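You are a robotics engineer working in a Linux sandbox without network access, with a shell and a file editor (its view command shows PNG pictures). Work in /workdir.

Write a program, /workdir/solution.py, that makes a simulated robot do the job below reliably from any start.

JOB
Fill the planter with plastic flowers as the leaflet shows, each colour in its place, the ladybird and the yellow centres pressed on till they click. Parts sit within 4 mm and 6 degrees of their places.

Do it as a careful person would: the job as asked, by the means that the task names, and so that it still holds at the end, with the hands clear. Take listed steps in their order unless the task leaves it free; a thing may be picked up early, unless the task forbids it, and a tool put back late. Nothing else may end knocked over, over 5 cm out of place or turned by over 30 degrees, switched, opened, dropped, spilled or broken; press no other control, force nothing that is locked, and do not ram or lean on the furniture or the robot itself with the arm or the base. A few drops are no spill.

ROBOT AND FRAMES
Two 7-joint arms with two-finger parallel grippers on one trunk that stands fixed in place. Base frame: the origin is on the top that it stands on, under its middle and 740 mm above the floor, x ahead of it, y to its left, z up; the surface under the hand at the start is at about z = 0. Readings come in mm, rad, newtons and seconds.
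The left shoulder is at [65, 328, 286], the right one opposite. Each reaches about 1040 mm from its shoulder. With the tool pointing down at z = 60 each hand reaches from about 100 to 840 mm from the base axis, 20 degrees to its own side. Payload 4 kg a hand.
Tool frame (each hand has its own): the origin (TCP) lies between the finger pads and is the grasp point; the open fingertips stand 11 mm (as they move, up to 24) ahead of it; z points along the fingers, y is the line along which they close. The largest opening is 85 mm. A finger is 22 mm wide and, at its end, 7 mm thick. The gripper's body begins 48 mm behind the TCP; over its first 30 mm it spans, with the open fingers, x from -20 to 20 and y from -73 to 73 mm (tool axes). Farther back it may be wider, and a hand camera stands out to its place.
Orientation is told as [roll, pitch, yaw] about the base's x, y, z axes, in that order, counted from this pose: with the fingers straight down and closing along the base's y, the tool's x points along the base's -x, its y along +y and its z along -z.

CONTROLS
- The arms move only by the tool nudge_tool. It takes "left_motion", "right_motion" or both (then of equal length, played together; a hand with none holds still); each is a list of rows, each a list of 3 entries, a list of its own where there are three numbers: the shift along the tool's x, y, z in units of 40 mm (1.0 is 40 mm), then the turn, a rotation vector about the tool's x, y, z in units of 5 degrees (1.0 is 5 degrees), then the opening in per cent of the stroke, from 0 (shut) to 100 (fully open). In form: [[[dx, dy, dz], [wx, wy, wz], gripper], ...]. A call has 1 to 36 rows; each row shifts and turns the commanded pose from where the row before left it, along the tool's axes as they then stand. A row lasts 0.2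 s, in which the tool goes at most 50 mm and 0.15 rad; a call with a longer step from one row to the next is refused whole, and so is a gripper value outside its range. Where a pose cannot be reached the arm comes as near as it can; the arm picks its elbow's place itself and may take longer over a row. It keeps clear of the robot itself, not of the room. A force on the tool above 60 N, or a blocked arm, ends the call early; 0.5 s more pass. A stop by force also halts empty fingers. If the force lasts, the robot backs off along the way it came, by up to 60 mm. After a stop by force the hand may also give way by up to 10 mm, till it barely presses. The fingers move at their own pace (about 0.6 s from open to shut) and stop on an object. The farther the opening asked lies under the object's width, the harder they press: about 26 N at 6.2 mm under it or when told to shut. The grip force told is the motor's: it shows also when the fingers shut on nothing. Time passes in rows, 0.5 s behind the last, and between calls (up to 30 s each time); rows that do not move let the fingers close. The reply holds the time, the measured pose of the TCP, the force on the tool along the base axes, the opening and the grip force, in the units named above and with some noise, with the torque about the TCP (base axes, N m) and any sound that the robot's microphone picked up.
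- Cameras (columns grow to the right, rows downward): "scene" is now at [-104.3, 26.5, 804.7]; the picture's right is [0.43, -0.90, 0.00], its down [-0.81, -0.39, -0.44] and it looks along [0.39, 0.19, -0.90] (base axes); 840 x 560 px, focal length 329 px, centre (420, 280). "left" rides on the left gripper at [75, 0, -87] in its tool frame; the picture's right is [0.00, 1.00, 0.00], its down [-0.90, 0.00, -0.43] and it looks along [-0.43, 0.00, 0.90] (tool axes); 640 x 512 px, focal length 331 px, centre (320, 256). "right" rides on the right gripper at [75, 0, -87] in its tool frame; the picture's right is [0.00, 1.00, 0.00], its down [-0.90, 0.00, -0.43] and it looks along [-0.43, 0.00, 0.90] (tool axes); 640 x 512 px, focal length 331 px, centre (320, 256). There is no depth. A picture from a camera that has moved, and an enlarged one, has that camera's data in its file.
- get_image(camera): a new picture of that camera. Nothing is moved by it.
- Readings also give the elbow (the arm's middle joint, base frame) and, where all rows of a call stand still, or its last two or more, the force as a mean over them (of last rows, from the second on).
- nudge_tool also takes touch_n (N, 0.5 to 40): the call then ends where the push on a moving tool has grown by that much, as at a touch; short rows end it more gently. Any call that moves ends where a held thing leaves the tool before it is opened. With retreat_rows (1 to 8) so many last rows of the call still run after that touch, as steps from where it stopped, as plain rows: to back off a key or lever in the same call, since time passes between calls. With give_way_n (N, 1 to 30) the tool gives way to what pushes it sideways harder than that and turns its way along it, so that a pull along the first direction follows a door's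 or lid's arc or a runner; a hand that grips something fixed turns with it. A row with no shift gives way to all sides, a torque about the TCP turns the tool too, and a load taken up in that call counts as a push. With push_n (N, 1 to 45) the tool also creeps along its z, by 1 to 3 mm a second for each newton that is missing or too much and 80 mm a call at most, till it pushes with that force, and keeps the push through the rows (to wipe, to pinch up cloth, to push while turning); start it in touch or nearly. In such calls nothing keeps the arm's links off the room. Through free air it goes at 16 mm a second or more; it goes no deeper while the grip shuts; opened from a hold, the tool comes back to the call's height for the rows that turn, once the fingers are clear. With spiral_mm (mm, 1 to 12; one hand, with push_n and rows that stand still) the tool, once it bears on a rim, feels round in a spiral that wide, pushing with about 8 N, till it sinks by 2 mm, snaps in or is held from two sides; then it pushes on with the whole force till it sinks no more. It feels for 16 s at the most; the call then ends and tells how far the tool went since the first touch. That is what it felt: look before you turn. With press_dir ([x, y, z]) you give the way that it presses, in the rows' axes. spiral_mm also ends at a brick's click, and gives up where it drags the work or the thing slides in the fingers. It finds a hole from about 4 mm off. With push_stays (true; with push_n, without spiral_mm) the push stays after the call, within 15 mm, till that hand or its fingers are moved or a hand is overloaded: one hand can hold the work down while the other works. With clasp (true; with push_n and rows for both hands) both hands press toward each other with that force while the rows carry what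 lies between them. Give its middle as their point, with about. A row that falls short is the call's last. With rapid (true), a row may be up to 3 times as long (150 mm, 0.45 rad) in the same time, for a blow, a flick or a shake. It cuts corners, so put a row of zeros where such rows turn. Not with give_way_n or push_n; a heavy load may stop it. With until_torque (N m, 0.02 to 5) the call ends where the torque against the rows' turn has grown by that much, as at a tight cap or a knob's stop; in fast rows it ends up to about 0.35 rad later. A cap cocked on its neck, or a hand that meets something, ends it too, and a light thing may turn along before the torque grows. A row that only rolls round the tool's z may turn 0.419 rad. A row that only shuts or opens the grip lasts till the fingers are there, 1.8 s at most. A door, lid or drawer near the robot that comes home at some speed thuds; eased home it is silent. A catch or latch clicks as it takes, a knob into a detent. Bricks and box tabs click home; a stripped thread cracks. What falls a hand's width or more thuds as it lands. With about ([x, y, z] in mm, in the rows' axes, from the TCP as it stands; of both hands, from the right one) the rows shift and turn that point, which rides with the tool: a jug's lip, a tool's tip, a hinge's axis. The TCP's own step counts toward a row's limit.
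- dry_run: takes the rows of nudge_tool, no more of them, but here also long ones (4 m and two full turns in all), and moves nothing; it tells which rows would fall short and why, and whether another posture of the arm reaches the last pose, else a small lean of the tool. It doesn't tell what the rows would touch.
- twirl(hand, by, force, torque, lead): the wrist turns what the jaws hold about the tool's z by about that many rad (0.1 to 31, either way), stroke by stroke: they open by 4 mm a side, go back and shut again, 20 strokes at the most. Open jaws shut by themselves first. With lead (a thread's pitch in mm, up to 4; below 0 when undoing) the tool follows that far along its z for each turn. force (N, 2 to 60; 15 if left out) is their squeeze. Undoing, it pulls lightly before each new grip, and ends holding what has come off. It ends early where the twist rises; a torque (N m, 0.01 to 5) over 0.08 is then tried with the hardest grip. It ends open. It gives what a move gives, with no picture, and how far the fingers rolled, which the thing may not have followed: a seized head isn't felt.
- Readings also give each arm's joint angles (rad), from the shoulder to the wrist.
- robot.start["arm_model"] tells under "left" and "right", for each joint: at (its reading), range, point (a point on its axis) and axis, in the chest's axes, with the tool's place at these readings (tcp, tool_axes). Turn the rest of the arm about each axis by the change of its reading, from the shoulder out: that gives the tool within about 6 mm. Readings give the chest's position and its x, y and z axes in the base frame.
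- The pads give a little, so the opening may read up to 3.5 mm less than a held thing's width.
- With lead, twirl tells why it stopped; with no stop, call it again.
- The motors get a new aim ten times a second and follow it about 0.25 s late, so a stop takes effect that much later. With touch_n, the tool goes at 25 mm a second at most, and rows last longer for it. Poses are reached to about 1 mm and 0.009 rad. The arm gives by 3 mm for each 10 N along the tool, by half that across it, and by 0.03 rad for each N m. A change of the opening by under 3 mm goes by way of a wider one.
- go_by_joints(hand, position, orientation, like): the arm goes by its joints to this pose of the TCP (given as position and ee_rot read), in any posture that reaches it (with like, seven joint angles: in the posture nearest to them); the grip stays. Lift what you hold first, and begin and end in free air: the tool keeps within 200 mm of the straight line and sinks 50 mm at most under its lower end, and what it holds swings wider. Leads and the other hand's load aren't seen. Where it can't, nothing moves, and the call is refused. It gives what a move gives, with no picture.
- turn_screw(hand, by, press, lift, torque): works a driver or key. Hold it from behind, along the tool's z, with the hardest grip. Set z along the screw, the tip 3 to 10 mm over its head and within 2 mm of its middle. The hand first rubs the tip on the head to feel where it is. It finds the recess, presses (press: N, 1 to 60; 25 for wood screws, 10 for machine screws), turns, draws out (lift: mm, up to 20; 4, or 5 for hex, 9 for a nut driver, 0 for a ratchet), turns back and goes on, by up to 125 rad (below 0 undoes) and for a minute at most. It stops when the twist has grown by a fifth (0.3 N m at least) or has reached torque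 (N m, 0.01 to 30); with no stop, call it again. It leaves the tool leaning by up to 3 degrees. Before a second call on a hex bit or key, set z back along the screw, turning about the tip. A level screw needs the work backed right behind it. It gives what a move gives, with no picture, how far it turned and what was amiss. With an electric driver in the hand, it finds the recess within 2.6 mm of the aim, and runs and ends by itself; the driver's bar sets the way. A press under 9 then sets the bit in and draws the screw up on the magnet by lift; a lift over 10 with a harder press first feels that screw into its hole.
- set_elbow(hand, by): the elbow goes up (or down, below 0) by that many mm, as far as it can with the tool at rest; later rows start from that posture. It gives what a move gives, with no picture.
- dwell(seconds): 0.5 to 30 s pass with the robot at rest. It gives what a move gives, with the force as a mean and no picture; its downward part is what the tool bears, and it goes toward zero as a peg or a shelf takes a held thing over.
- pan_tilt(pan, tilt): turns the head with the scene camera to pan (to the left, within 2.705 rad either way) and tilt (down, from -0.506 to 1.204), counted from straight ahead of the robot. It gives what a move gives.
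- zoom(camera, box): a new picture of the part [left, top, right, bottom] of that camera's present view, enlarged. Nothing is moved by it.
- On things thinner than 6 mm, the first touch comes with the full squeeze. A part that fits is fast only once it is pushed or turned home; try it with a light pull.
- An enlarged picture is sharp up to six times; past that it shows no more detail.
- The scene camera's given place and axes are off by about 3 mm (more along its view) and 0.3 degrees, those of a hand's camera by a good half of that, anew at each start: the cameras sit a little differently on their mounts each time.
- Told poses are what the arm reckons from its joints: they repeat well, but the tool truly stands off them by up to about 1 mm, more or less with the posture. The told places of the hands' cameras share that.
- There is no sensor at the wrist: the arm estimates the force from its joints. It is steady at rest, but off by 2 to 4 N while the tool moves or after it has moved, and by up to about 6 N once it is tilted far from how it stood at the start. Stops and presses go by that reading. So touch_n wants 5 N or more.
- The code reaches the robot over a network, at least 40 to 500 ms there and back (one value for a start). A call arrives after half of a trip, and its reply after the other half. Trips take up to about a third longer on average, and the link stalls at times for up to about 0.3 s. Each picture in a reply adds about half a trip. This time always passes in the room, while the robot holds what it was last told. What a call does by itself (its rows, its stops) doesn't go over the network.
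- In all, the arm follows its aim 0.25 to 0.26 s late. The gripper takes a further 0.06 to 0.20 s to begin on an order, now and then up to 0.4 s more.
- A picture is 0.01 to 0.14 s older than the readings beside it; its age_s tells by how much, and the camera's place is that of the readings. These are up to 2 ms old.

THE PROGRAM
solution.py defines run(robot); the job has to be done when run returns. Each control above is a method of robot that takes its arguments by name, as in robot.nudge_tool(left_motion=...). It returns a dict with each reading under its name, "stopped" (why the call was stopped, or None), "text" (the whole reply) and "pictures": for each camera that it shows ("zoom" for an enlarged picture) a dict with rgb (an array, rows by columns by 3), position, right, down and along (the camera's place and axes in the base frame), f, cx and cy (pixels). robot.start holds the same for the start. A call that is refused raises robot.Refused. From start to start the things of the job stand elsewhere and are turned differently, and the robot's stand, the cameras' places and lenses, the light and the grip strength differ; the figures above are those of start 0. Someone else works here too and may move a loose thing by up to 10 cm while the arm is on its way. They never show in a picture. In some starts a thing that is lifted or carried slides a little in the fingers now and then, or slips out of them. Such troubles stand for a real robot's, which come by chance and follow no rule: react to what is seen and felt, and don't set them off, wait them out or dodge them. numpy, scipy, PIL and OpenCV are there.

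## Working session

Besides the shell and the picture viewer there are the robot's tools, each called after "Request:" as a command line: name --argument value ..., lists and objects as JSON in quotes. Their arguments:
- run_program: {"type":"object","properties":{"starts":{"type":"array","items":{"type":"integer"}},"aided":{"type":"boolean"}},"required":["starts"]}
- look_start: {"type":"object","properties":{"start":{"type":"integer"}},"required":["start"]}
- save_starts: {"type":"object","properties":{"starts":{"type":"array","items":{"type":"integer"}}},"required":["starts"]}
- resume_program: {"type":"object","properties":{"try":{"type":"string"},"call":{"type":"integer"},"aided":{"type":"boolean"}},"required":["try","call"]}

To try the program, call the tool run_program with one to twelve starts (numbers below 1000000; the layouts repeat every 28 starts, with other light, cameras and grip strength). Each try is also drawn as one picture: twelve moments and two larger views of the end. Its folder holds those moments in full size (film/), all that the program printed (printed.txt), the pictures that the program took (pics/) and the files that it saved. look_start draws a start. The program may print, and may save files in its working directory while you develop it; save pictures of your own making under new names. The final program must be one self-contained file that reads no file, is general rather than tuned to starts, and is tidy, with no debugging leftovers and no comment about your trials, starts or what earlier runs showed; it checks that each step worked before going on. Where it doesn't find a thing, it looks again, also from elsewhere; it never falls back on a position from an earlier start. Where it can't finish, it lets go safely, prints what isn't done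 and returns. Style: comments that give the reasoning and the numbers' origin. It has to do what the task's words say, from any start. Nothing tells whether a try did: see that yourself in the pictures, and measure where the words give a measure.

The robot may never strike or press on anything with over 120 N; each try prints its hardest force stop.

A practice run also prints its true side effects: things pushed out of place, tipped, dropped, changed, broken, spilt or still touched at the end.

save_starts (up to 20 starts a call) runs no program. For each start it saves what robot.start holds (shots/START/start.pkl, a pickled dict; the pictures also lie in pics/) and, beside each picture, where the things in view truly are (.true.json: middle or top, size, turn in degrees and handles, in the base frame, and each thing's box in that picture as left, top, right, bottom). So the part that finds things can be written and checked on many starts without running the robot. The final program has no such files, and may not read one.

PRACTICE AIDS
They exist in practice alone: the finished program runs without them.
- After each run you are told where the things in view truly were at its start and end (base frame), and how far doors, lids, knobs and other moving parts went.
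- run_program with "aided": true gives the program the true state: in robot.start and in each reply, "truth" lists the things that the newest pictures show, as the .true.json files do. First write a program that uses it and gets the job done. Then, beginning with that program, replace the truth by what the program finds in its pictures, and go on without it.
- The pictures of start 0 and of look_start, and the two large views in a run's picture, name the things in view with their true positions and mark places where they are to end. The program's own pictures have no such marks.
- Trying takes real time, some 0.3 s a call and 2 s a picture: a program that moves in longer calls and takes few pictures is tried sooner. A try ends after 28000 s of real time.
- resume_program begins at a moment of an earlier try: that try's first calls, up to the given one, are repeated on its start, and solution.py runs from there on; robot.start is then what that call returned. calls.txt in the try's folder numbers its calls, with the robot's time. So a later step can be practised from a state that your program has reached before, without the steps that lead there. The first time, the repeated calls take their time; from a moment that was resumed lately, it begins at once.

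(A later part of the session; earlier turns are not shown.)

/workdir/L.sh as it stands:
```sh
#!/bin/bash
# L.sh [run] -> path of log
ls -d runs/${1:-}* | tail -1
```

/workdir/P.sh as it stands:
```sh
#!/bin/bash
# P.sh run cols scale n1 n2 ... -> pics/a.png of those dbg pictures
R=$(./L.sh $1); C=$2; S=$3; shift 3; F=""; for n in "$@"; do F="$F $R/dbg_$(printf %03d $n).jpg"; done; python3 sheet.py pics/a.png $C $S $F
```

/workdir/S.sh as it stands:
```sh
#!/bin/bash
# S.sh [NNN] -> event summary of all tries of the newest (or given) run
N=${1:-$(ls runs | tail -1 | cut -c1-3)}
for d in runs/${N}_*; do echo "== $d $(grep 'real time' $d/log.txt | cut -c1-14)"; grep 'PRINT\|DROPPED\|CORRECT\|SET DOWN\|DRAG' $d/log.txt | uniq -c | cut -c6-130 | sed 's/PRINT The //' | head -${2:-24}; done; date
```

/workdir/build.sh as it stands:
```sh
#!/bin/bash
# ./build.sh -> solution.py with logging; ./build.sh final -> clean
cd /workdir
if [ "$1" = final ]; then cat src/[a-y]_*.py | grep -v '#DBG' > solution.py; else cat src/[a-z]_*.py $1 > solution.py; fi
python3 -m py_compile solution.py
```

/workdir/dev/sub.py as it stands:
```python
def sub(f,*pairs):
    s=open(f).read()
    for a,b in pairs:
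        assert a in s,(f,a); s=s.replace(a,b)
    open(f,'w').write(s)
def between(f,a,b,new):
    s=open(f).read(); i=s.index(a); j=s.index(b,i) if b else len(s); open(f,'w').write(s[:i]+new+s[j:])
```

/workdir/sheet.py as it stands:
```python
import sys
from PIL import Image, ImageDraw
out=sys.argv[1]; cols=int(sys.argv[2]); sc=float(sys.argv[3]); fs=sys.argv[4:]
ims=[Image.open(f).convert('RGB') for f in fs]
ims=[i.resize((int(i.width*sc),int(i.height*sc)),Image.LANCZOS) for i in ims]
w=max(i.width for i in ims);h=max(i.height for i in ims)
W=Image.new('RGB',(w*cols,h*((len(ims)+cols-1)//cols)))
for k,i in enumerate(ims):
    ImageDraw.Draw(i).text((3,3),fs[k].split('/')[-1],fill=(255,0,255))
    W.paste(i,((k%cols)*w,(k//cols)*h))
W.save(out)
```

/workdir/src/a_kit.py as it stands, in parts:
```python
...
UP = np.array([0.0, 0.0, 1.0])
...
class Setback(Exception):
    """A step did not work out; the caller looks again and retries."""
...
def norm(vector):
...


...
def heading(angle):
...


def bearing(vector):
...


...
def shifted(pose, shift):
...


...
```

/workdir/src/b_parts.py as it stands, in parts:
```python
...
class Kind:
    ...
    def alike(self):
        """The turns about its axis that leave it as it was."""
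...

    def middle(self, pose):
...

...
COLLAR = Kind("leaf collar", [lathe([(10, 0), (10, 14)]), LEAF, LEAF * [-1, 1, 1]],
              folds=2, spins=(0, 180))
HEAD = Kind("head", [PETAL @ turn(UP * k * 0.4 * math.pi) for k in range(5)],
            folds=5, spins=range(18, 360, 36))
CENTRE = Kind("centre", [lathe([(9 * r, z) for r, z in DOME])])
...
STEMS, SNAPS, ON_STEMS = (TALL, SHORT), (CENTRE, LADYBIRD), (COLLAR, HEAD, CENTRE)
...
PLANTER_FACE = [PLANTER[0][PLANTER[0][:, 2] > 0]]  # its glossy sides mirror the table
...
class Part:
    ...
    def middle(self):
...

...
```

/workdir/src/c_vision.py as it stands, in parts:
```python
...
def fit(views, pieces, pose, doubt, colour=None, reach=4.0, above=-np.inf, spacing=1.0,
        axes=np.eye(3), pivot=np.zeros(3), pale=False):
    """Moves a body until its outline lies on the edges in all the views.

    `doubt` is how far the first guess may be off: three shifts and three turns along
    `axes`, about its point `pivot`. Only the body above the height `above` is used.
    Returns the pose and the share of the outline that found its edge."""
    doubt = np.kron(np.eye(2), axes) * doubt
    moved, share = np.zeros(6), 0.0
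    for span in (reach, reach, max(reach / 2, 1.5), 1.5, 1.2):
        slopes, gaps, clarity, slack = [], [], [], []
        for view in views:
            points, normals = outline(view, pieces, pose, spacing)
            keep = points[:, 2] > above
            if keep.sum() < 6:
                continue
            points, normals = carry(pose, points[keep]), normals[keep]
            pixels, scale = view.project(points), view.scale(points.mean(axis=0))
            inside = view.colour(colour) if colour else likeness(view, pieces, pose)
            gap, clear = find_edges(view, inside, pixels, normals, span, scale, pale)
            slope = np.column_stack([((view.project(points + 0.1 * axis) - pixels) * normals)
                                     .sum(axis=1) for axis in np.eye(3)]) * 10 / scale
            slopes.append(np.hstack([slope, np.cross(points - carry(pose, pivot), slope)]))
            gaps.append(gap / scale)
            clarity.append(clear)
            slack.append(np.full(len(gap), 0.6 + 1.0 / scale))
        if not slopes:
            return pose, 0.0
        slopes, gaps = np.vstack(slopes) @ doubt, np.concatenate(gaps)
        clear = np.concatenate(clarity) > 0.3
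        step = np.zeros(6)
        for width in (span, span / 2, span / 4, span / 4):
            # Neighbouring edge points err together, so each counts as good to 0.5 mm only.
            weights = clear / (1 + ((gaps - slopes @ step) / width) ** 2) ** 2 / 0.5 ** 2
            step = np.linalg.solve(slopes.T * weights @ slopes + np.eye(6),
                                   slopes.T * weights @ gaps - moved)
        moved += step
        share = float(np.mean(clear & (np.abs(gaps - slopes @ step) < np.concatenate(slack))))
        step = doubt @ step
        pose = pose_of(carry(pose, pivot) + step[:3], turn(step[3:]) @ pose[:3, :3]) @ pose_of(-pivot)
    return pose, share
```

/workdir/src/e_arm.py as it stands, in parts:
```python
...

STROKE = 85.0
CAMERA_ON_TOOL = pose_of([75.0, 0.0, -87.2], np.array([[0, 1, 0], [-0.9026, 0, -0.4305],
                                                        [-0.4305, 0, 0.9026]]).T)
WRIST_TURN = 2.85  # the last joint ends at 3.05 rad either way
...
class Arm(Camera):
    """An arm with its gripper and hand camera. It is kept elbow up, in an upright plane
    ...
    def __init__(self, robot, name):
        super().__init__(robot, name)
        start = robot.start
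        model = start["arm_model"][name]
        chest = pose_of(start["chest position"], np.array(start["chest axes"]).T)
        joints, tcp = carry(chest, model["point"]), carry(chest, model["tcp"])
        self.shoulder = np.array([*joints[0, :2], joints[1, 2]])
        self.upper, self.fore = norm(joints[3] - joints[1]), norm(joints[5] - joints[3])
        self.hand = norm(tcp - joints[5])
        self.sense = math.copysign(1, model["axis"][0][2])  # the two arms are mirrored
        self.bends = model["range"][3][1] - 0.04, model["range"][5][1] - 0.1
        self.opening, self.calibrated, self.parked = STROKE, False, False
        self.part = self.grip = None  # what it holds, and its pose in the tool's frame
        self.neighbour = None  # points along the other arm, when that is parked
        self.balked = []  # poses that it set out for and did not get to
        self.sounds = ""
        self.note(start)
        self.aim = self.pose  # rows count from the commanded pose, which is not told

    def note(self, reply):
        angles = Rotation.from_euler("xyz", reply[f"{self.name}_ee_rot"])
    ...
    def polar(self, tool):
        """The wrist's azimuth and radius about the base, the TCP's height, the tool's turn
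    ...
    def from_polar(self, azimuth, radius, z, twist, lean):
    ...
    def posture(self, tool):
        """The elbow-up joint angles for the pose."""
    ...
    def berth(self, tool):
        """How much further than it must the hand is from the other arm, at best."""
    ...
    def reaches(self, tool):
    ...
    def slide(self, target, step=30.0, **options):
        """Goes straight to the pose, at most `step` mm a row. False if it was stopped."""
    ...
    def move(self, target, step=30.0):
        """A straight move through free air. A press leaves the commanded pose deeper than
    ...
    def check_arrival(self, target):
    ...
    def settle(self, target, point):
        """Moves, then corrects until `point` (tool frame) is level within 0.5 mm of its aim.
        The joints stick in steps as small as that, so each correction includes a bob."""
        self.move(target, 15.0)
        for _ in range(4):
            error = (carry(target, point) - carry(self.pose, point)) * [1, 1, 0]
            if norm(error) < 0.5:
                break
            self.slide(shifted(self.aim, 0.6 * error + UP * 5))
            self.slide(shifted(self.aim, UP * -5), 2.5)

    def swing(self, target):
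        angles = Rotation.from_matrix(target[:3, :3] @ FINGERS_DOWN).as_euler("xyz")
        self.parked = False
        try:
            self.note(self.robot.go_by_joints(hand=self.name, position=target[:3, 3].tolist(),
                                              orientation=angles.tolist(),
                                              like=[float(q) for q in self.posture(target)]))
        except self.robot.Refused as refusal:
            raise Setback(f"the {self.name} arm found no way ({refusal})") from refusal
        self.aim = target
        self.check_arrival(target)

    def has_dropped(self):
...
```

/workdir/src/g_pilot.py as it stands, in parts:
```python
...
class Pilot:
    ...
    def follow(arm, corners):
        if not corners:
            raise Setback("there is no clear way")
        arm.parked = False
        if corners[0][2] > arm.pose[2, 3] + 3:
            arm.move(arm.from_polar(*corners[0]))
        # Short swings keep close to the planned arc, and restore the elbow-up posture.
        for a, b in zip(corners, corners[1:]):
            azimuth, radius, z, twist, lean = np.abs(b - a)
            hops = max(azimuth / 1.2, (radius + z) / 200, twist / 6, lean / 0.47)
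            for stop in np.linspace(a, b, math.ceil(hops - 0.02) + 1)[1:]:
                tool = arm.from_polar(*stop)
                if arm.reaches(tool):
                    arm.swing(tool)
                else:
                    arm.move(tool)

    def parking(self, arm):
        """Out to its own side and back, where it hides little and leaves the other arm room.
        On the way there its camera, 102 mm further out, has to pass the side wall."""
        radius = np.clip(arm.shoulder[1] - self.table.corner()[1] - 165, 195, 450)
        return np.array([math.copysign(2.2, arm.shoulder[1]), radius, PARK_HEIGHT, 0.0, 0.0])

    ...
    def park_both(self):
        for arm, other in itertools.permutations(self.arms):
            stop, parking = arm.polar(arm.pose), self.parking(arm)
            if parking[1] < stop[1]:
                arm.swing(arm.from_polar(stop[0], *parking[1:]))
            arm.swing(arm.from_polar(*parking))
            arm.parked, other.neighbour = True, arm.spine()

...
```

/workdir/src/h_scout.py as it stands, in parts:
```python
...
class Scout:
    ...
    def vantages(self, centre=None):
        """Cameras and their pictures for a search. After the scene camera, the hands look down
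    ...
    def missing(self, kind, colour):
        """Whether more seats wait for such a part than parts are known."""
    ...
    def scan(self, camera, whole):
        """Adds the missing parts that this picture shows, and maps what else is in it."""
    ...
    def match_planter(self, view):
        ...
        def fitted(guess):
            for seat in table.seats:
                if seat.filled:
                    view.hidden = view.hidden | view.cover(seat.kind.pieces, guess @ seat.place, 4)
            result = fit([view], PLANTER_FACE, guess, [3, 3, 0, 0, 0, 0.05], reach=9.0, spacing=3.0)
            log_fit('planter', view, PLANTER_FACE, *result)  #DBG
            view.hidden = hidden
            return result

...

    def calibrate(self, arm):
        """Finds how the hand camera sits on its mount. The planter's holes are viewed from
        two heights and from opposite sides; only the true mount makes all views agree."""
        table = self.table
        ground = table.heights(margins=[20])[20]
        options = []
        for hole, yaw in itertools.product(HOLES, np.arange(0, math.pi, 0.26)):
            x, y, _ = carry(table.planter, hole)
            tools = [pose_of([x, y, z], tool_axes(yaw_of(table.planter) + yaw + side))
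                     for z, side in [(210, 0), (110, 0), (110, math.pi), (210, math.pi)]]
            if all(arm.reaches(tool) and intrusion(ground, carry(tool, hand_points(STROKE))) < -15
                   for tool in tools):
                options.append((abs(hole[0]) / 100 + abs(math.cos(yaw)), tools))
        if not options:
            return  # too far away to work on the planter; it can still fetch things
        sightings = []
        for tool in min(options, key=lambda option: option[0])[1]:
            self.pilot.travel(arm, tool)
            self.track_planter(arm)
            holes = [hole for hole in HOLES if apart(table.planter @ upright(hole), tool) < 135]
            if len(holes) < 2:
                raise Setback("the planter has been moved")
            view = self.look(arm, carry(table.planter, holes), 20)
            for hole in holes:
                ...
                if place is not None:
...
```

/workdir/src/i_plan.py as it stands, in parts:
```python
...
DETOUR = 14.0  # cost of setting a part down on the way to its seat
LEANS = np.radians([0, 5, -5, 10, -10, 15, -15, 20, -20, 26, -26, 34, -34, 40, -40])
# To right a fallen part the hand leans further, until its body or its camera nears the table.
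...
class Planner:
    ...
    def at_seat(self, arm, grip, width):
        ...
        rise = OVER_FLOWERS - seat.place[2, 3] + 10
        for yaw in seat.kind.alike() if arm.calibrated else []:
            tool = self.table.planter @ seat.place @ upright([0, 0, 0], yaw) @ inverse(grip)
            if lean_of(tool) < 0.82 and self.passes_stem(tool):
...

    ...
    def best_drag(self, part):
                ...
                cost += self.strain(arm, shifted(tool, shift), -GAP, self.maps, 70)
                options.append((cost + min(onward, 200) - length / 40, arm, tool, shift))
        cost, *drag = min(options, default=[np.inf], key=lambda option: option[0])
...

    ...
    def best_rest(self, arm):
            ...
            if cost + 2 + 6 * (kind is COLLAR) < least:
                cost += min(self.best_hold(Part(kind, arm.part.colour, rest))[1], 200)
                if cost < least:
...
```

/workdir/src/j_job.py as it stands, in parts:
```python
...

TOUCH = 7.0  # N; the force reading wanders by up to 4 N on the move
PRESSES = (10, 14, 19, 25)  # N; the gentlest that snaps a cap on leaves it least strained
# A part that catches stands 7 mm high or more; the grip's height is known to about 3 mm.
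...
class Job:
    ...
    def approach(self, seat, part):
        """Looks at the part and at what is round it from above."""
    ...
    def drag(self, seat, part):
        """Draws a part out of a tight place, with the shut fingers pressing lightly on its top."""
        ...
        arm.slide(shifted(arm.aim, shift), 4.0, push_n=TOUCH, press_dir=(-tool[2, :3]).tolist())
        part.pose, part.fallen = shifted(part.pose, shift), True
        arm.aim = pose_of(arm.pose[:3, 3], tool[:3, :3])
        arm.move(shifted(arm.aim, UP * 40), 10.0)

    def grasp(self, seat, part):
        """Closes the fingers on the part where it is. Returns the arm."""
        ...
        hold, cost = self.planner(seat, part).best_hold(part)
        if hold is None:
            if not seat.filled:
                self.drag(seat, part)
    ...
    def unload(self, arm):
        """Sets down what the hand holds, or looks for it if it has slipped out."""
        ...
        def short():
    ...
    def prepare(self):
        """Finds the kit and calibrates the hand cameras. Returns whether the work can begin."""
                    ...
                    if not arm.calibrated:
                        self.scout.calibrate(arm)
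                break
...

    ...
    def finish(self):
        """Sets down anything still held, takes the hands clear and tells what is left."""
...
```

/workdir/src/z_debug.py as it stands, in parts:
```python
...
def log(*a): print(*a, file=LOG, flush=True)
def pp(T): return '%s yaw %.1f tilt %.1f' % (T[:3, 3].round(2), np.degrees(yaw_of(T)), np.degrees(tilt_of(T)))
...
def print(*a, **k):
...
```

```bash
cd /workdir && grep '^#\(3[0-9]\|4[0-9]\) planter' runs/025_start38/log.txt | cut -c1-100; ./P.sh 025_start38 2 0.9 43 44 45 47
```

```text
#34 planter  [177.74 191.34   0.  ] yaw -3.6 tilt 0.0 share 0.92
#35 planter  [177.73 191.47   0.  ] yaw -3.6 tilt 0.0 share 0.89
#36 planter  [176.81 191.46   0.  ] yaw -3.6 tilt 0.0 share 0.90
#37 planter  [176.29 184.99   0.  ] yaw -3.7 tilt 0.0 share 0.55
#38 planter  [176.17 194.31   0.  ] yaw -3.8 tilt 0.0 share 0.89
#39 planter  [176.15 194.35   0.  ] yaw -3.8 tilt 0.0 share 0.87
#40 planter  [176.88 194.04   0.  ] yaw -3.8 tilt 0.0 share 1.00
#41 planter  [175.77 192.78   0.  ] yaw -3.5 tilt 0.0 share 0.89
#42 planter  [175.77 192.78   0.  ] yaw -3.5 tilt 0.0 share 0.89
#43 planter  [177.15 193.07   0.  ] yaw -2.9 tilt 0.0 share 0.80
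#44 planter  [177.15 193.07   0.  ] yaw -2.9 tilt 0.0 share 0.80
#45 planter  [174.86 193.56   0.  ] yaw -3.5 tilt 0.0 share 0.54
#46 planter  [174.85 193.56   0.  ] yaw -3.5 tilt 0.0 share 0.56
#47 planter  [173.8  183.22   0.  ] yaw -3.5 tilt 0.0 share 1.00
#49 planter  [175.72 193.48   0.  ] yaw -3.2 tilt 0.0 share 0.89
```

View /workdir/pics/a.png

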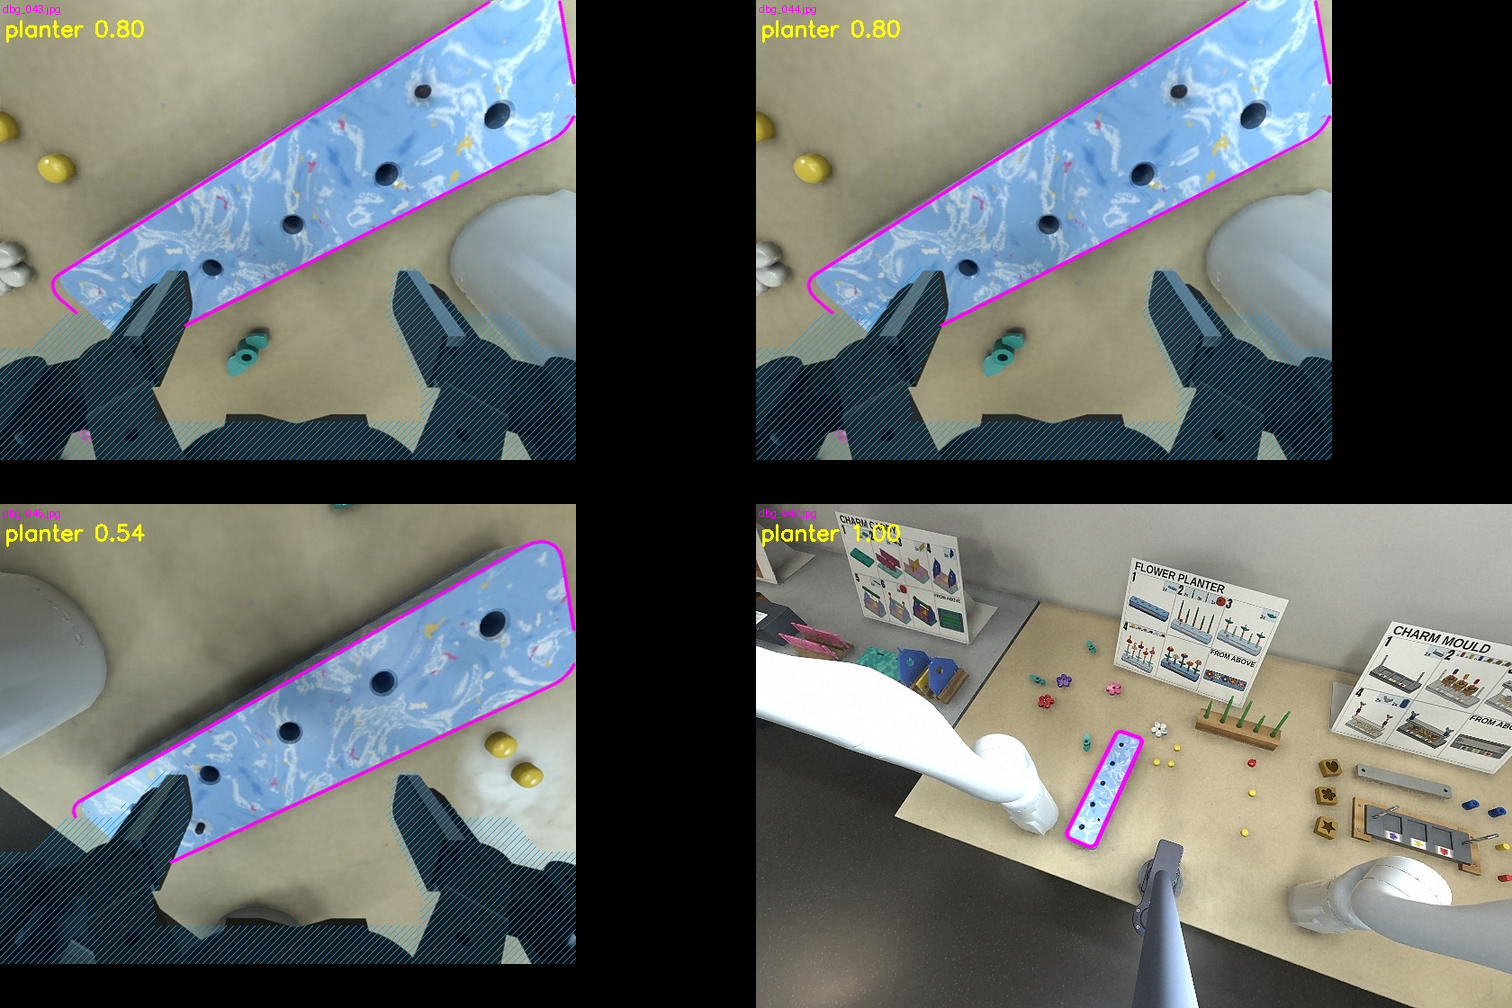

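```bash
cd /workdir && cat > /tmp/e6.py <<'EOF'
exec(open('/workdir/dev/sub.py').read())
sub('src/c_vision.py',
('''pivot=np.zeros(3), pale=False):''','''pivot=np.zeros(3), pale=False, slack=0.6):'''),
('''    Returns the pose and the share of the outline that found its edge."""''','''    Returns the pose and the share of the outline that found its edge within `slack` mm."""'''),
('''    for span in (reach, reach, max(reach / 2, 1.5), 1.5, 1.2):
        slopes, gaps, clarity, slack = [], [], [], []''','''    for span in (reach, reach, max(reach / 2, 2.5 * slack), 2.5 * slack, 2 * slack):
        slopes, gaps, clarity, limits = [], [], [], []'''),
('''slack.append(np.full(len(gap), 0.6 + 1.0 / scale))''','''limits.append(np.full(len(gap), slack + 1.0 / scale))'''),
('''np.concatenate(slack)''','''np.concatenate(limits)'''))
sub('src/h_scout.py',
('''            result = fit([view], PLANTER_FACE, guess, [3, 3, 0, 0, 0, 0.05], reach=9.0, spacing=3.0)
''','''            # A camera that is 3 mm off along its view sees so large a thing 2 mm too wide.
            result = fit([view], PLANTER_FACE, guess, [3, 3, 0, 0, 0, 0.05], reach=9.0,
                         spacing=3.0, slack=1.8)
'''),
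('''    def calibrate(self, arm):''','''    def calibrate(self, arm, retry):'''),
('''        for tool in min(options, key=lambda option: option[0])[1]:
''','''        options.sort(key=lambda option: option[0])
        for tool in options[3 * retry % len(options)][1]:
'''))
sub('src/j_job.py',
('''        for _ in range(4):
            try:
                if not any(arm.parked''','''        for retry in range(4):
            try:
                if not any(arm.parked'''),
('self.scout.calibrate(arm)','self.scout.calibrate(arm, retry)'),
('''        if hold is None:
            if not seat.filled:''','''        if cost > HOPELESS:
            if not seat.filled:'''),
('''        part.pose, part.fallen = shifted(part.pose, shift), True
''','''        part.pose, part.fallen, part.failed = shifted(part.pose, shift), True, []
'''))
sub('src/i_plan.py',
('''        for yaw in seat.kind.alike() if arm.calibrated else []:
''','''        for yaw in seat.kind.alike() if arm.calibrated or seat.attempts > 3 else []:
'''),
('''LEANS = np.radians([0, 5''','''HOPELESS = 150.0  # a cost that only repeated failures add up to
LEANS = np.radians([0, 5'''),
('min(onward, 200)','min(onward, HOPELESS)'),('rest))[1], 200)','rest))[1], HOPELESS)'))
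between('src/g_pilot.py','        # Short swings keep','    def parking','''        # Short swings keep close to the planned arc, and restore the elbow-up posture. Near the
        # robot's own body a swing is refused sooner than a straight move falls short.
        for a, b in zip(corners, corners[1:]):
            azimuth, radius, z, twist, lean = np.abs(b - a)
            hops = max(azimuth / 1.2, (radius + z) / 200, twist / 6, lean / 0.47)
            stops = np.linspace(a, b, math.ceil(hops - 0.02) + 1)
            for start, stop in zip(stops, stops[1:]):
                tool = arm.from_polar(*stop)
                if not (arm.reaches(tool) and arm.swing(tool)):
                    steps = 2 + int(np.abs(stop - start) @ [3, 0, 0, 0.7, 0])
                    for step in np.linspace(start, stop, steps)[1:]:
                        arm.move(arm.from_polar(*step))

''')
sub('src/g_pilot.py',
('''            if parking[1] < stop[1]:
                arm.swing(arm.from_polar(stop[0], *parking[1:]))
            arm.swing(arm.from_polar(*parking))
''','''            drawn_in = [[stop[0], *parking[1:]]] * int(parking[1] < stop[1])
            if not all(arm.swing(arm.from_polar(*corner)) for corner in [*drawn_in, parking]):
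                self.follow(arm, [arm.polar(arm.pose), parking])
'''))
sub('src/e_arm.py',
('''    def swing(self, target):
''','''    def swing(self, target):
        """Goes to the pose by the joints. False if the robot refuses."""
'''),
('''        self.parked = False
        try:''','''        try:'''),
('''        except self.robot.Refused as refusal:
            raise Setback(f"the {self.name} arm found no way ({refusal})") from refusal
        self.aim = target
        self.check_arrival(target)
''','''        except self.robot.Refused:
            log('SWING REFUSED')  #DBG
            return False
        self.aim = target
        self.check_arrival(target)
        return True
'''))
EOF
python3 /tmp/e6.py && sed -i 's/\\|DRAG/\\|DRAG\\|REFUSED/' S.sh && cat > exp/near.py <<'EOF'

# experiment: fetch the part nearest to an arm's base, then drag some parts
def run(robot):
    job = Job(robot); job.prepare(); t = job.table
    def sort_seat(p): return next(s for s in t.seats if s.kind is p.kind and s.colour == p.colour)
    for camera, whole in job.scout.vantages():
        job.scout.scan(camera, whole)
        if not job.scout.missing(CENTRE, 'yellow'): break
    part = min((p for p in t.parts if p.kind not in STEMS), key=lambda p: min(norm((p.middle() - a.shoulder)[:2]) for a in job.arms))
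    seat = sort_seat(part)
    for k in range(3):
        log('=====', seat)
        try:
            job.approach(seat, part); arm = job.grasp(seat, part); arm.move(shifted(arm.aim, UP * 30), 12.0); job.unload(arm); break
        except job.setbacks as e: print(seat, e)
    for kind in (CENTRE, COLLAR, HEAD):
        part = min((p for p in t.parts if p.kind is kind), key=lambda p: min(norm((p.middle() - a.shoulder)[:2]) for a in job.arms)); seat = sort_seat(part)
        log('=====', seat)
        try:
            job.approach(seat, part); log('PRINT before', pp(part.pose)); job.drag(seat, part); job.approach(seat, part); log('PRINT after', pp(part.pose))
        except job.setbacks as e: print(seat, e)
    job.finish()
EOF
./build.sh exp/near.py
```

```text
(no output)
```

Request:
run_program --starts '[32,38]' --aided true

```text
start 32: the program ran to its end; ended at 463 s after 225 calls; force stops 0; side effects: none; picture: runs/026_start32/film.png
truly, at the start (base frame, mm): marbled planter middle [213.0, -39.0, 24.0], turned -143.0 degrees; tall stem middle [485.0, -336.0, 78.0], turned -90.0 degrees; flower head middle [380.0, 395.0, 6.0], turned 87.0 degrees; leaf collar middle [274.0, 314.0, 7.0], turned -95.0 degrees; short stem middle [485.0, -428.0, 58.0], turned -90.0 degrees; flower head middle [447.0, -67.0, 6.0], turned 74.0 degrees; tall stem middle [485.0, -382.0, 78.0], turned -90.0 degrees; flower head middle [496.0, 361.0, 6.0], turned -95.0 degrees; leaf collar middle [134.0, 248.0, 7.0], turned 55.0 degrees; short stem middle [485.0, -290.0, 58.0], turned -90.0 degrees; flower head middle [219.0, 209.0, 6.0], turned 114.0 degrees; tall stem middle [485.0, -474.0, 78.0], turned -90.0 degrees; flower head middle [436.0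, 195.0, 6.0], turned 53.0 degrees; leaf collar middle [501.0, 278.0, 7.0], turned 64.0 degrees; flower centre middle [148.0, -255.0, 7.0], turned 176.0 degrees; flower centre middle [44.0, -248.0, 7.0], turned -70.0 degrees
truly, at the end (base frame, mm): marbled planter middle [213.0, -39.0, 24.0], turned -143.0 degrees; tall stem middle [485.0, -336.0, 78.0], turned -90.0 degrees; flower head middle [380.0, 395.0, 6.0], turned 87.0 degrees; leaf collar middle [274.0, 314.0, 7.0], turned -95.0 degrees; short stem middle [485.0, -428.0, 58.0], turned -90.0 degrees; flower head middle [447.0, -67.0, 6.0], turned 74.0 degrees; tall stem middle [485.0, -382.0, 78.0], turned -90.0 degrees; flower head middle [496.0, 361.0, 6.0], turned -95.0 degrees; leaf collar middle [134.0, 207.0, 7.0], turned 55.0 degrees; short stem middle [485.0, -290.0, 58.0], turned -90.0 degrees; flower head middle [221.0, 169.0, 6.0], turned 114.0 degrees; tall stem middle [485.0, -474.0, 78.0], turned -90.0 degrees; flower head middle [436.0, 195.0, 6.0], turned 53.0 degrees; leaf collar middle [501.0, 278.0, 7.0], turned 64.0 degrees; flower centre middle [191.0, -256.0, 7.0], turned 174.0 degrees; flower centre middle [212.0, -188.0, 7.0], turned 171.0 degrees
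Not done: red ladybird, green short stem of flower 2, green short stem of flower 4, green

start 38: the program ran to its end; ended at 474 s after 241 calls; force stops 0; side effects: none; picture: runs/026_start38/film.png
truly, at the start (base frame, mm): marbled planter middle [176.0, 193.0, 24.0], turned -4.0 degrees; tall stem middle [456.0, -45.0, 78.0], turned -91.0 degrees; flower head middle [380.0, 468.0, 6.0], turned 147.0 degrees; leaf collar middle [448.0, 525.0, 7.0], turned 80.0 degrees; short stem middle [455.0, -137.0, 58.0], turned -91.0 degrees; flower head middle [395.0, 118.0, 6.0], turned 42.0 degrees; tall stem middle [455.0, -91.0, 78.0], turned -91.0 degrees; flower head middle [469.0, 449.0, 6.0], turned 166.0 degrees; leaf collar middle [626.0, 418.0, 7.0], turned 44.0 degrees; short stem middle [457.0, 1.0, 58.0], turned -91.0 degrees; tall stem middle [454.0, -183.0, 78.0], turned -91.0 degrees; flower head middle [491.0, 288.0, 6.0], turned -109.0 degrees; leaf collar middle [288.0, 297.0, 7.0], turned -158.0 degrees; flower centre middle [300.0, 56.0, 7.0], turned 101.0 degrees; flower centre middle [177.0, -166.0, 7.0], turned -15.0 degrees; flower centre middle [352.0, 53.0, 7.0], turned 158.0 degrees
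truly, at the end (base frame, mm): marbled planter middle [176.0, 193.0, 24.0], turned -4.0 degrees; tall stem middle [456.0, -45.0, 78.0], turned -91.0 degrees; flower head middle [380.0, 468.0, 6.0], turned 147.0 degrees; leaf collar middle [448.0, 525.0, 7.0], turned 80.0 degrees; short stem middle [455.0, -137.0, 58.0], turned -91.0 degrees; flower head middle [395.0, 118.0, 6.0], turned 42.0 degrees; tall stem middle [455.0, -91.0, 78.0], turned -91.0 degrees; flower head middle [469.0, 449.0, 6.0], turned 166.0 degrees; leaf collar middle [626.0, 418.0, 7.0], turned 44.0 degrees; short stem middle [457.0, 1.0, 58.0], turned -91.0 degrees; flower head middle [190.0, 488.0, 6.0], turned -101.0 degrees; tall stem middle [454.0, -183.0, 78.0], turned -91.0 degrees; flower head middle [491.0, 288.0, 6.0], turned -109.0 degrees; leaf collar middle [325.0, 318.0, 7.0], turned -158.0 degrees; flower centre middle [300.0, 56.0, 7.0], turned 101.0 degrees; flower centre middle [180.0, 68.0, 7.0], turned 0.0 degrees
Not done: red ladybird, green short stem of flower 2, green short stem of flower 4, green
```

```bash
cd /workdir && ./S.sh; grep -h calibrated runs/026*/log.txt
```

```text
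== runs/026_start32 real time 369.
 1 SWING REFUSED
 2 PRINT yellow centre of flower 2 the left arm did not arrive (None)
 1 SET DOWN [ 212. -188.    0.] yaw -119.8 tilt 0.0 [ 11. -20.]
 1 PRINT before [ 148.41 -255.73   -0.  ] yaw 0.0 tilt 0.0
 1 DRAG left [94. -5.] [45.  0.  0.]
 1 PRINT after [ 191.22 -256.23    0.05] yaw -2.3 tilt 0.0
 1 PRINT before [134.59 248.77   0.01] yaw 54.9 tilt 0.0
 1 DRAG right [-108.  -10.] [  0. -45.   0.]
 1 PRINT after [135.09 207.3   -0.14] yaw 55.4 tilt 0.0
 1 PRINT before [221.67 207.87  -0.06] yaw -30.2 tilt 0.0
 1 DRAG right [2. 0.] [  0. -45.   0.]
 1 PRINT after [222.62 168.08  -0.13] yaw 41.9 tilt 0.0
 1 PRINT Not done: red ladybird, green short stem of flower 2, green short stem of flower 4, green tall stem of flower 1, gre
== runs/026_start38 real time 386.
 1 SET DOWN [180.  68.   0.] yaw 14.9 tilt 0.0 [  4. -15.]
 1 PRINT before [ 285.39 -164.73    0.03] yaw 0.0 tilt 0.0
 1 DRAG left [5. 0.] [22.5  38.97  0.  ]
 1 PRINT after [ 306.14 -129.32    0.02] yaw -0.7 tilt 0.0
 1 PRINT before [288.28 297.64  -0.21] yaw 21.7 tilt 0.0
 1 DRAG right [5. 0.] [38.97 22.5   0.  ]
 1 PRINT after [325.28 319.32  -0.12] yaw 21.7 tilt 0.0
 1 PRINT before [150.47 492.19  -0.12] yaw -29.1 tilt 0.0
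 1 DRAG left [-11. -15.] [45.  0.  0.]
 1 PRINT after [191.12 490.73  -0.23] yaw 43.0 tilt 0.0
 1 PRINT Not done: red ladybird, green short stem of flower 2, green short stem of flower 4, green tall stem of flower 1, gre
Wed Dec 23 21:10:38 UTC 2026
calibrated left [0.8675, -1.3593, 2.6443, 0.0037, 0.0034, 0.0017, 2.9269, 2.1057, -0.0023] 20 0.128309522707569
calibrated right [0.7404, 1.717, 2.3335, 0.0037, 0.0013, 0.0004, 1.0726, -1.4873, -0.0037] 20 0.07581163244712448
calibrated left [0.3332, 0.4658, 0.6431, -0.0007, -0.0, -0.0001, 0.4518, -0.9003, -0.0003] 16 0.07295274381621135
calibrated right [-1.6031, 1.7852, -2.907, 0.0021, -0.002, -0.0008, 0.09, 0.3348, -0.0005] 18 0.10893601035917179
```

```bash
cd /workdir && sed -n '/=====/,/SET DOWN/p' runs/026_start32/log.txt | grep -v 'scan\|set_opening' | sed 's/ F \[.*q3/ q3/; s/attempt>//' | cut -c1-130 | tail -48
```

```text
#49 sight head [221.67 207.87  -0.06] yaw -30.2 tilt 0.0 share 0.86
PRINT before [221.67 207.87  -0.06] yaw -30.2 tilt 0.0
DRAG right [2. 0.] [  0. -45.   0.]
  . r 415.6 drag>travel>follow>swing [221.9, 207.8, 156.9] [0.002, 0.0, -1.838] q3 -0.024  
  . r 417.3 drag>travel>move [221.7, 207.9, 46.5] [0.002, 0.0, -1.829] q3 -0.031  
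  . r 421.1 drag [221.7, 208.3, 36.1] [0.002, 0.0, -1.829] q3 -0.031 stopped in row 14 (right hand): the force on the tool changed
  . r 424.2 drag [222.4, 166.2, 36.2] [0.002, 0.007, -1.829] q3 -0.038  
  . r 425.8 drag>move [222.3, 163.4, 71.1] [-0.003, -0.004, -1.829] q3 -0.047  
  . r 426.7 drag>move [221.9, 166.3, 76.0] [-0.003, -0.004, -1.829] q3 -0.049  
  . r 428.6 travel>follow>move [222.5, 165.7, 131.5] [-0.003, -0.004, -1.829] q3 -0.058  
  . r 430.1 examine>hover>travel>follow>swing [140.5, 141.3, 131.6] [0.002, 0.002, -1.887] q3 -0.024  
  . r 431.0 hover>travel>move [140.9, 141.4, 131.2] [0.0, 0.0, -1.887] q3 -0.024  
  . r 435.1 examine>hover>travel>follow>swing [274.8, 97.9, 131.1] [-0.002, 0.0, -1.887] q3 -0.035  
  . r 436.1 hover>travel>move [274.5, 98.2, 131.4] [0.0, 0.0, -1.887] q3 -0.033  
   fallen [(np.float64(1.63), 0, 0), (np.float64(1.4), 180, 0), (np.float64(1.38), 0, -1), (np.float64(1.21), 179, -4)] overlap 0.
#50 examine head [222.61 167.81  -0.02] yaw 41.5 tilt 0.0 share 0.87
#51 examine head [222.61 167.81  -0.02] yaw 41.5 tilt 0.0 share 0.87
  . r 442.8 travel>follow>move [274.2, 98.4, 157.8] [0.002, 0.002, -1.887] q3 -0.038  
  . r 444.6 approach>hover>travel>follow>swing [222.3, 168.1, 156.9] [0.0, -0.002, -1.473] q3 -0.024  
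  . r 445.5 hover>travel>move [222.5, 167.7, 157.0] [0.0, -0.002, -1.466] q3 -0.028  
#52 sight head [222.62 168.08  -0.13] yaw 41.9 tilt 0.0 share 0.92
PRINT after [222.62 168.08  -0.13] yaw 41.9 tilt 0.0
  . r 449.3 travel>follow>move [222.5, 167.4, 420.6] [0.0, 0.0, -1.466] q3 -0.054  
  . r 453.2 finish>park>travel>follow>swing [556.3, -278.7, 420.0] [-0.005, 0.0, -2.756] q3 0.024  
  . r 457.0 finish>park>travel>follow>swing [296.0, -741.7, 419.9] [-0.003, 0.002, 2.232] q3 0.021  
  . r 460.8 finish>park>travel>follow>swing [-205.9, -693.8, 419.9] [-0.003, -0.002, 0.937] q3 0.096  
PRINT Not done: red ladybird, green short stem of flower 2, green short stem of flower 4, green tall stem of flower 1, green tall 
planter [213.53 -38.59   0.  ] yaw -142.7 tilt 0.0 leaflet [ 545.02 -123.83    0.  ] yaw -1.3 tilt 0.0 ['red', 'white', 'purple', 
   green tall stem [ 480.55 -382.23    5.96] yaw 0.0 tilt 0.0
   green tall stem [ 480.69 -474.42    5.92] yaw 0.0 tilt 0.0
   green short stem [ 480.36 -290.22    5.9 ] yaw 0.0 tilt 0.0
   green tall stem [ 480.54 -336.21    5.92] yaw 0.0 tilt 0.0
   green short stem [ 480.6  -428.35    5.86] yaw 0.0 tilt 0.0
   red ladybird [ 359.98 -282.67   -0.06] yaw 148.0 tilt 0.0
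   teal leaf collar [135.09 207.3   -0.14] yaw 55.4 tilt 0.0
   teal leaf collar [268.04 312.05  -0.07] yaw 85.0 tilt 0.0
   teal leaf collar [494.45 275.68  -0.12] yaw 64.0 tilt 0.0
   white head [441.34 -70.39  -0.01] yaw 2.6 tilt 0.0
   yellow centre [ 396.42 -162.82   -0.03] yaw 0.0 tilt 0.0
   yellow centre [ 191.22 -256.23    0.05] yaw -2.3 tilt 0.0
   yellow centre [ 119.46 -208.39    0.01] yaw 0.0 tilt 0.0
   yellow centre [ 247.32 -358.58   -0.04] yaw 0.0 tilt 0.0
   orange head [222.62 168.08  -0.13] yaw 41.9 tilt 0.0
   red head [374.92 390.66  -0.01] yaw 15.3 tilt 0.0
   purple head [489.71 360.15  -0.1 ] yaw -22.0 tilt 0.0
   pink head [429.19 191.79   0.  ] yaw -18.0 tilt 0.0
   yellow centre [ 212. -188.    0.] yaw -119.8 tilt 0.0
real time 369.24975085258484
```

```bash
cd /workdir && awk '/=====/{f=1} /SET DOWN/{exit} f' runs/026_start32/log.txt | grep -v 'scan\|set_opening\|hover\|sight' | sed 's/ F \[.*q3/ q3/; s/attempt>//' | cut -c1-130 | head -30
```

```text
===== yellow centre of flower 2
choose left [-142.  -20.] cost 8.3
  . l 170.3 grasp>travel>follow>swing [43.2, -189.8, 159.5] [0.002, -0.002, -0.93] q3 -0.068  
SWING REFUSED
  . l 172.0 travel>follow>move [41.5, -234.4, 159.7] [-0.005, -0.285, -1.021] q3 0.009  
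  . l 173.0 travel>follow>move [41.7, -234.2, 159.6] [-0.005, -0.285, -1.019] q3 0.009  
PRINT yellow centre of flower 2 the left arm did not arrive (None)
===== yellow centre of flower 2
  . l 175.1 travel>follow>move [41.9, -234.1, 161.7] [-0.005, -0.285, -1.019] q3 0.007  
  . l 176.0 travel>follow>move [41.8, -234.1, 161.3] [-0.006, -0.283, -1.019] q3 0.007  
PRINT yellow centre of flower 2 the left arm did not arrive (None)
===== yellow centre of flower 2
  . l 177.7 travel>follow>move [40.6, -228.9, 176.5] [0.003, -0.283, -1.028] q3 0.0  
choose left [145. -20.] cost 12.4
  . l 198.8 grasp>travel>follow>swing [64.0, -190.3, 158.8] [0.0, 0.003, -2.215] q3 0.026  
  . l 201.0 grasp>travel>follow>swing [65.2, -212.5, 159.4] [0.002, -0.347, -2.098] q3 0.003  
  . l 202.5 grasp>travel>move [45.7, -245.0, 57.4] [0.0, -0.346, -2.098] q3 -0.04  
  . l 204.0 grasp>move [45.8, -244.5, 57.2] [0.0, -0.346, -2.098] q3 -0.042  
  . l 205.9 grasp [46.0, -244.8, 28.6] [0.0, -0.346, -2.098] q3 -0.066  
grip [ 5.73  0.   28.14] 18.2
#40 hold centre [  44.35 -248.45   -0.33] yaw -0.0 tilt 0.1 share 1.00
  . l 209.1 move [46.1, -244.5, 58.2] [0.0, -0.346, -2.098] q3 -0.035  
```

```bash
cd /workdir && cat > /tmp/e7.py <<'EOF'
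exec(open('/workdir/dev/sub.py').read())
sub('src/e_arm.py',
('''            self.aim = self.pose
            raise Setback(f"the {self.name} arm did not arrive ({self.stopped})")
''','''            self.aim, reason = self.pose, self.stopped or "it fell short"
            if not self.stopped and self.berth(self.pose) < 30:  # held off by the other arm
                away = heading(bearing(self.pose[:3, 3] - self.neighbour[0]))
                self.slide(shifted(self.aim, 20 * (away + UP)), 5.0, touch_n=TOUCH)
            raise Setback(f"the {self.name} arm did not arrive ({reason})")
'''),
('''STROKE = 85.0
''','''STROKE = 85.0
TOUCH = 7.0  # N; the force reading wanders by up to 4 N on the move
'''))
sub('src/j_job.py',('''TOUCH = 7.0  # N; the force reading wanders by up to 4 N on the move
''',''))
EOF
python3 /tmp/e7.py && ./build.sh
```

```text
(no output)
```

Request:
run_program --starts '[38,29]' --aided true

```text
start 38: the program ran to its end; ended at 1395 s after 874 calls; force stops 0; side effects: none; picture: runs/027_start38/film.png
truly, at the start (base frame, mm): marbled planter middle [176.0, 193.0, 24.0], turned -4.0 degrees; tall stem middle [456.0, -45.0, 78.0], turned -91.0 degrees; flower head middle [380.0, 468.0, 6.0], turned 147.0 degrees; leaf collar middle [448.0, 525.0, 7.0], turned 80.0 degrees; short stem middle [455.0, -137.0, 58.0], turned -91.0 degrees; flower head middle [395.0, 118.0, 6.0], turned 42.0 degrees; tall stem middle [455.0, -91.0, 78.0], turned -91.0 degrees; flower head middle [469.0, 449.0, 6.0], turned 166.0 degrees; leaf collar middle [626.0, 418.0, 7.0], turned 44.0 degrees; short stem middle [457.0, 1.0, 58.0], turned -91.0 degrees; tall stem middle [454.0, -183.0, 78.0], turned -91.0 degrees;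 flower head middle [491.0, 288.0, 6.0], turned -109.0 degrees; leaf collar middle [288.0, 297.0, 7.0], turned -158.0 degrees; flower centre middle [300.0, 56.0, 7.0], turned 101.0 degrees; flower centre middle [177.0, -166.0, 7.0], turned -15.0 degrees; flower centre middle [352.0, 53.0, 7.0], turned 158.0 degrees
truly, at the end (base frame, mm): marbled planter middle [176.0, 193.0, 24.0], turned -4.0 degrees; tall stem middle [57.0, 211.0, 84.0], turned 131.0 degrees; flower head middle [58.0, 213.0, 143.0], turned 68.0 degrees; leaf collar middle [177.0, 203.0, 77.0], turned 177.0 degrees; short stem middle [237.0, 199.0, 64.0], turned 86.0 degrees; flower head middle [120.0, 208.0, 103.0], turned -5.0 degrees; tall stem middle [177.0, 203.0, 84.0], turned 27.0 degrees; flower head middle [177.0, 206.0, 143.0], turned 68.0 degrees; leaf collar middle [297.0, 196.0, 77.0], turned -4.0 degrees; short stem middle [117.0, 207.0, 64.0], turned 116.0 degrees; flower head middle [235.0, 198.0, 103.0], turned -149.0 degrees; tall stem middle [296.0, 196.0, 84.0], turned -35.0 degrees; flower head middle [295.0, 197.0, 143.0], turned 140.0 degrees; leaf collar middle [58.0, 211.0, 77.0], turned -3.0 degrees; flower centre middle [237.0, 199.0, 116.0], turned 68.0 degrees; flower centre middle [177.0, 203.0, 156.0], turned 12.0 degrees
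The planter is finished.

start 29: the program ran to its end; ended at 1667 s after 1040 calls; force stops 0; side effects: none; picture: runs/027_start29/film.png
truly, at the start (base frame, mm): marbled planter middle [379.0, 153.0, 24.0], turned -69.0 degrees; tall stem middle [484.0, -98.0, 78.0], turned -87.0 degrees; flower head middle [338.0, 368.0, 6.0], turned -45.0 degrees; leaf collar middle [211.0, 171.0, 7.0], turned -92.0 degrees; short stem middle [489.0, -190.0, 58.0], turned -87.0 degrees; flower head middle [298.0, 497.0, 6.0], turned -113.0 degrees; tall stem middle [487.0, -144.0, 78.0], turned -87.0 degrees; leaf collar middle [483.0, 383.0, 7.0], turned -143.0 degrees; short stem middle [482.0, -52.0, 58.0], turned -87.0 degrees; tall stem middle [491.0, -236.0, 78.0], turned -87.0 degrees; flower head middle [510.0, 480.0, 6.0], turned 158.0 degrees; leaf collar middle [188.0, 388.0, 7.0], turned -27.0 degrees; flower centre middle [153.0, 78.0, 7.0], turned -144.0 degrees; flower centre middle [548.0, -172.0, 7.0], turned 108.0 degrees; flower centre middle [256.0, -51.0, 7.0], turned -36.0 degrees; flower centre middle [109.0, -19.0, 7.0], turned -79.0 degrees
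truly, at the end (base frame, mm): marbled planter middle [379.0, 153.0, 24.0], turned -69.0 degrees; tall stem middle [344.0, 269.0, 84.0], turned -6.0 degrees; flower head middle [345.0, 267.0, 143.0], turned -68.0 degrees; leaf collar middle [344.0, 269.0, 77.0], turned -69.0 degrees; short stem middle [409.0, 101.0, 64.0], turned -138.0 degrees; flower head middle [364.0, 214.0, 103.0], turned 146.0 degrees; tall stem middle [388.0, 157.0, 84.0], turned -51.0 degrees; flower head middle [386.0, 157.0, 143.0], turned 147.0 degrees; leaf collar middle [388.0, 157.0, 77.0], turned -69.0 degrees; short stem middle [366.0, 213.0, 64.0], turned -140.0 degrees; flower head middle [407.0, 103.0, 103.0], turned 147.0 degrees; tall stem middle [431.0, 45.0, 84.0], turned -81.0 degrees; flower head middle [429.0, 47.0, 143.0], turned 147.0 degrees; leaf collar middle [432.0, 45.0, 77.0], turned -69.0 degrees; flower centre middle [366.0, 213.0, 116.0], turned -88.0 degrees; flower centre middle [388.0, 157.0, 156.0], turned 116.0 degrees
The planter is finished.
```

```bash
cd /workdir && ./S.sh
```

```text
== runs/027_start29 real time 1370
 1 yellow centre of flower 2: it is no longer between the pads.
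 1 SET DOWN [259.99 132.     0.02] yaw 15.1 tilt 0.1 [23.  0.]
 1 yellow centre of flower 2: it is no longer where it was seen.
 1 SET DOWN [260. 132.   0.] yaw 119.9 tilt 0.0 [81. 45.]
 1 SET DOWN [297.63  32.75   8.97] yaw -120.0 tilt 90.0 [-76. -15.]
 1 SET DOWN [327.27  -1.62   9.  ] yaw -149.8 tilt 90.0 [-99. -15.]
 1 SET DOWN [292.01  52.01   0.02] yaw -59.8 tilt 0.1 [ 48. -23.]
 1 orange head of flower 4: the left arm did not arrive (stopped (left hand): the held thing left the tool; the com
 1 DROPPED [337.45 437.68 183.23] yaw -12.9 tilt 26.0
 1 SET DOWN [244. 164.   0.] yaw 102.2 tilt 0.0 [-102.  -48.]
 2 teal leaf collar of flower 3: it is not to be seen in its seat.
 2 teal leaf collar of flower 5: it is not to be seen in its seat.
 1 planter is finished.
== runs/027_start38 real time 1157
 1 SET DOWN [228.01 307.99   0.02] yaw 60.3 tilt 0.1 [-15.  -0.]
 1 SET DOWN [228.01 307.99   0.02] yaw 60.0 tilt 0.1 [-15.   0.]
 1 SET DOWN [228. 308.   0.] yaw 60.0 tilt 0.0 [-15.  -0.]
 1 SET DOWN [227.99 308.01   0.02] yaw 60.0 tilt 0.1 [-15.   0.]
 1 SET DOWN [227.98 308.01   0.04] yaw 60.0 tilt 0.2 [-15.   0.]
 1 SET DOWN [323.98 307.96   0.06] yaw 150.0 tilt 0.3 [83.  0.]
 1 planter is finished.
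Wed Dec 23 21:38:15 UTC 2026
```

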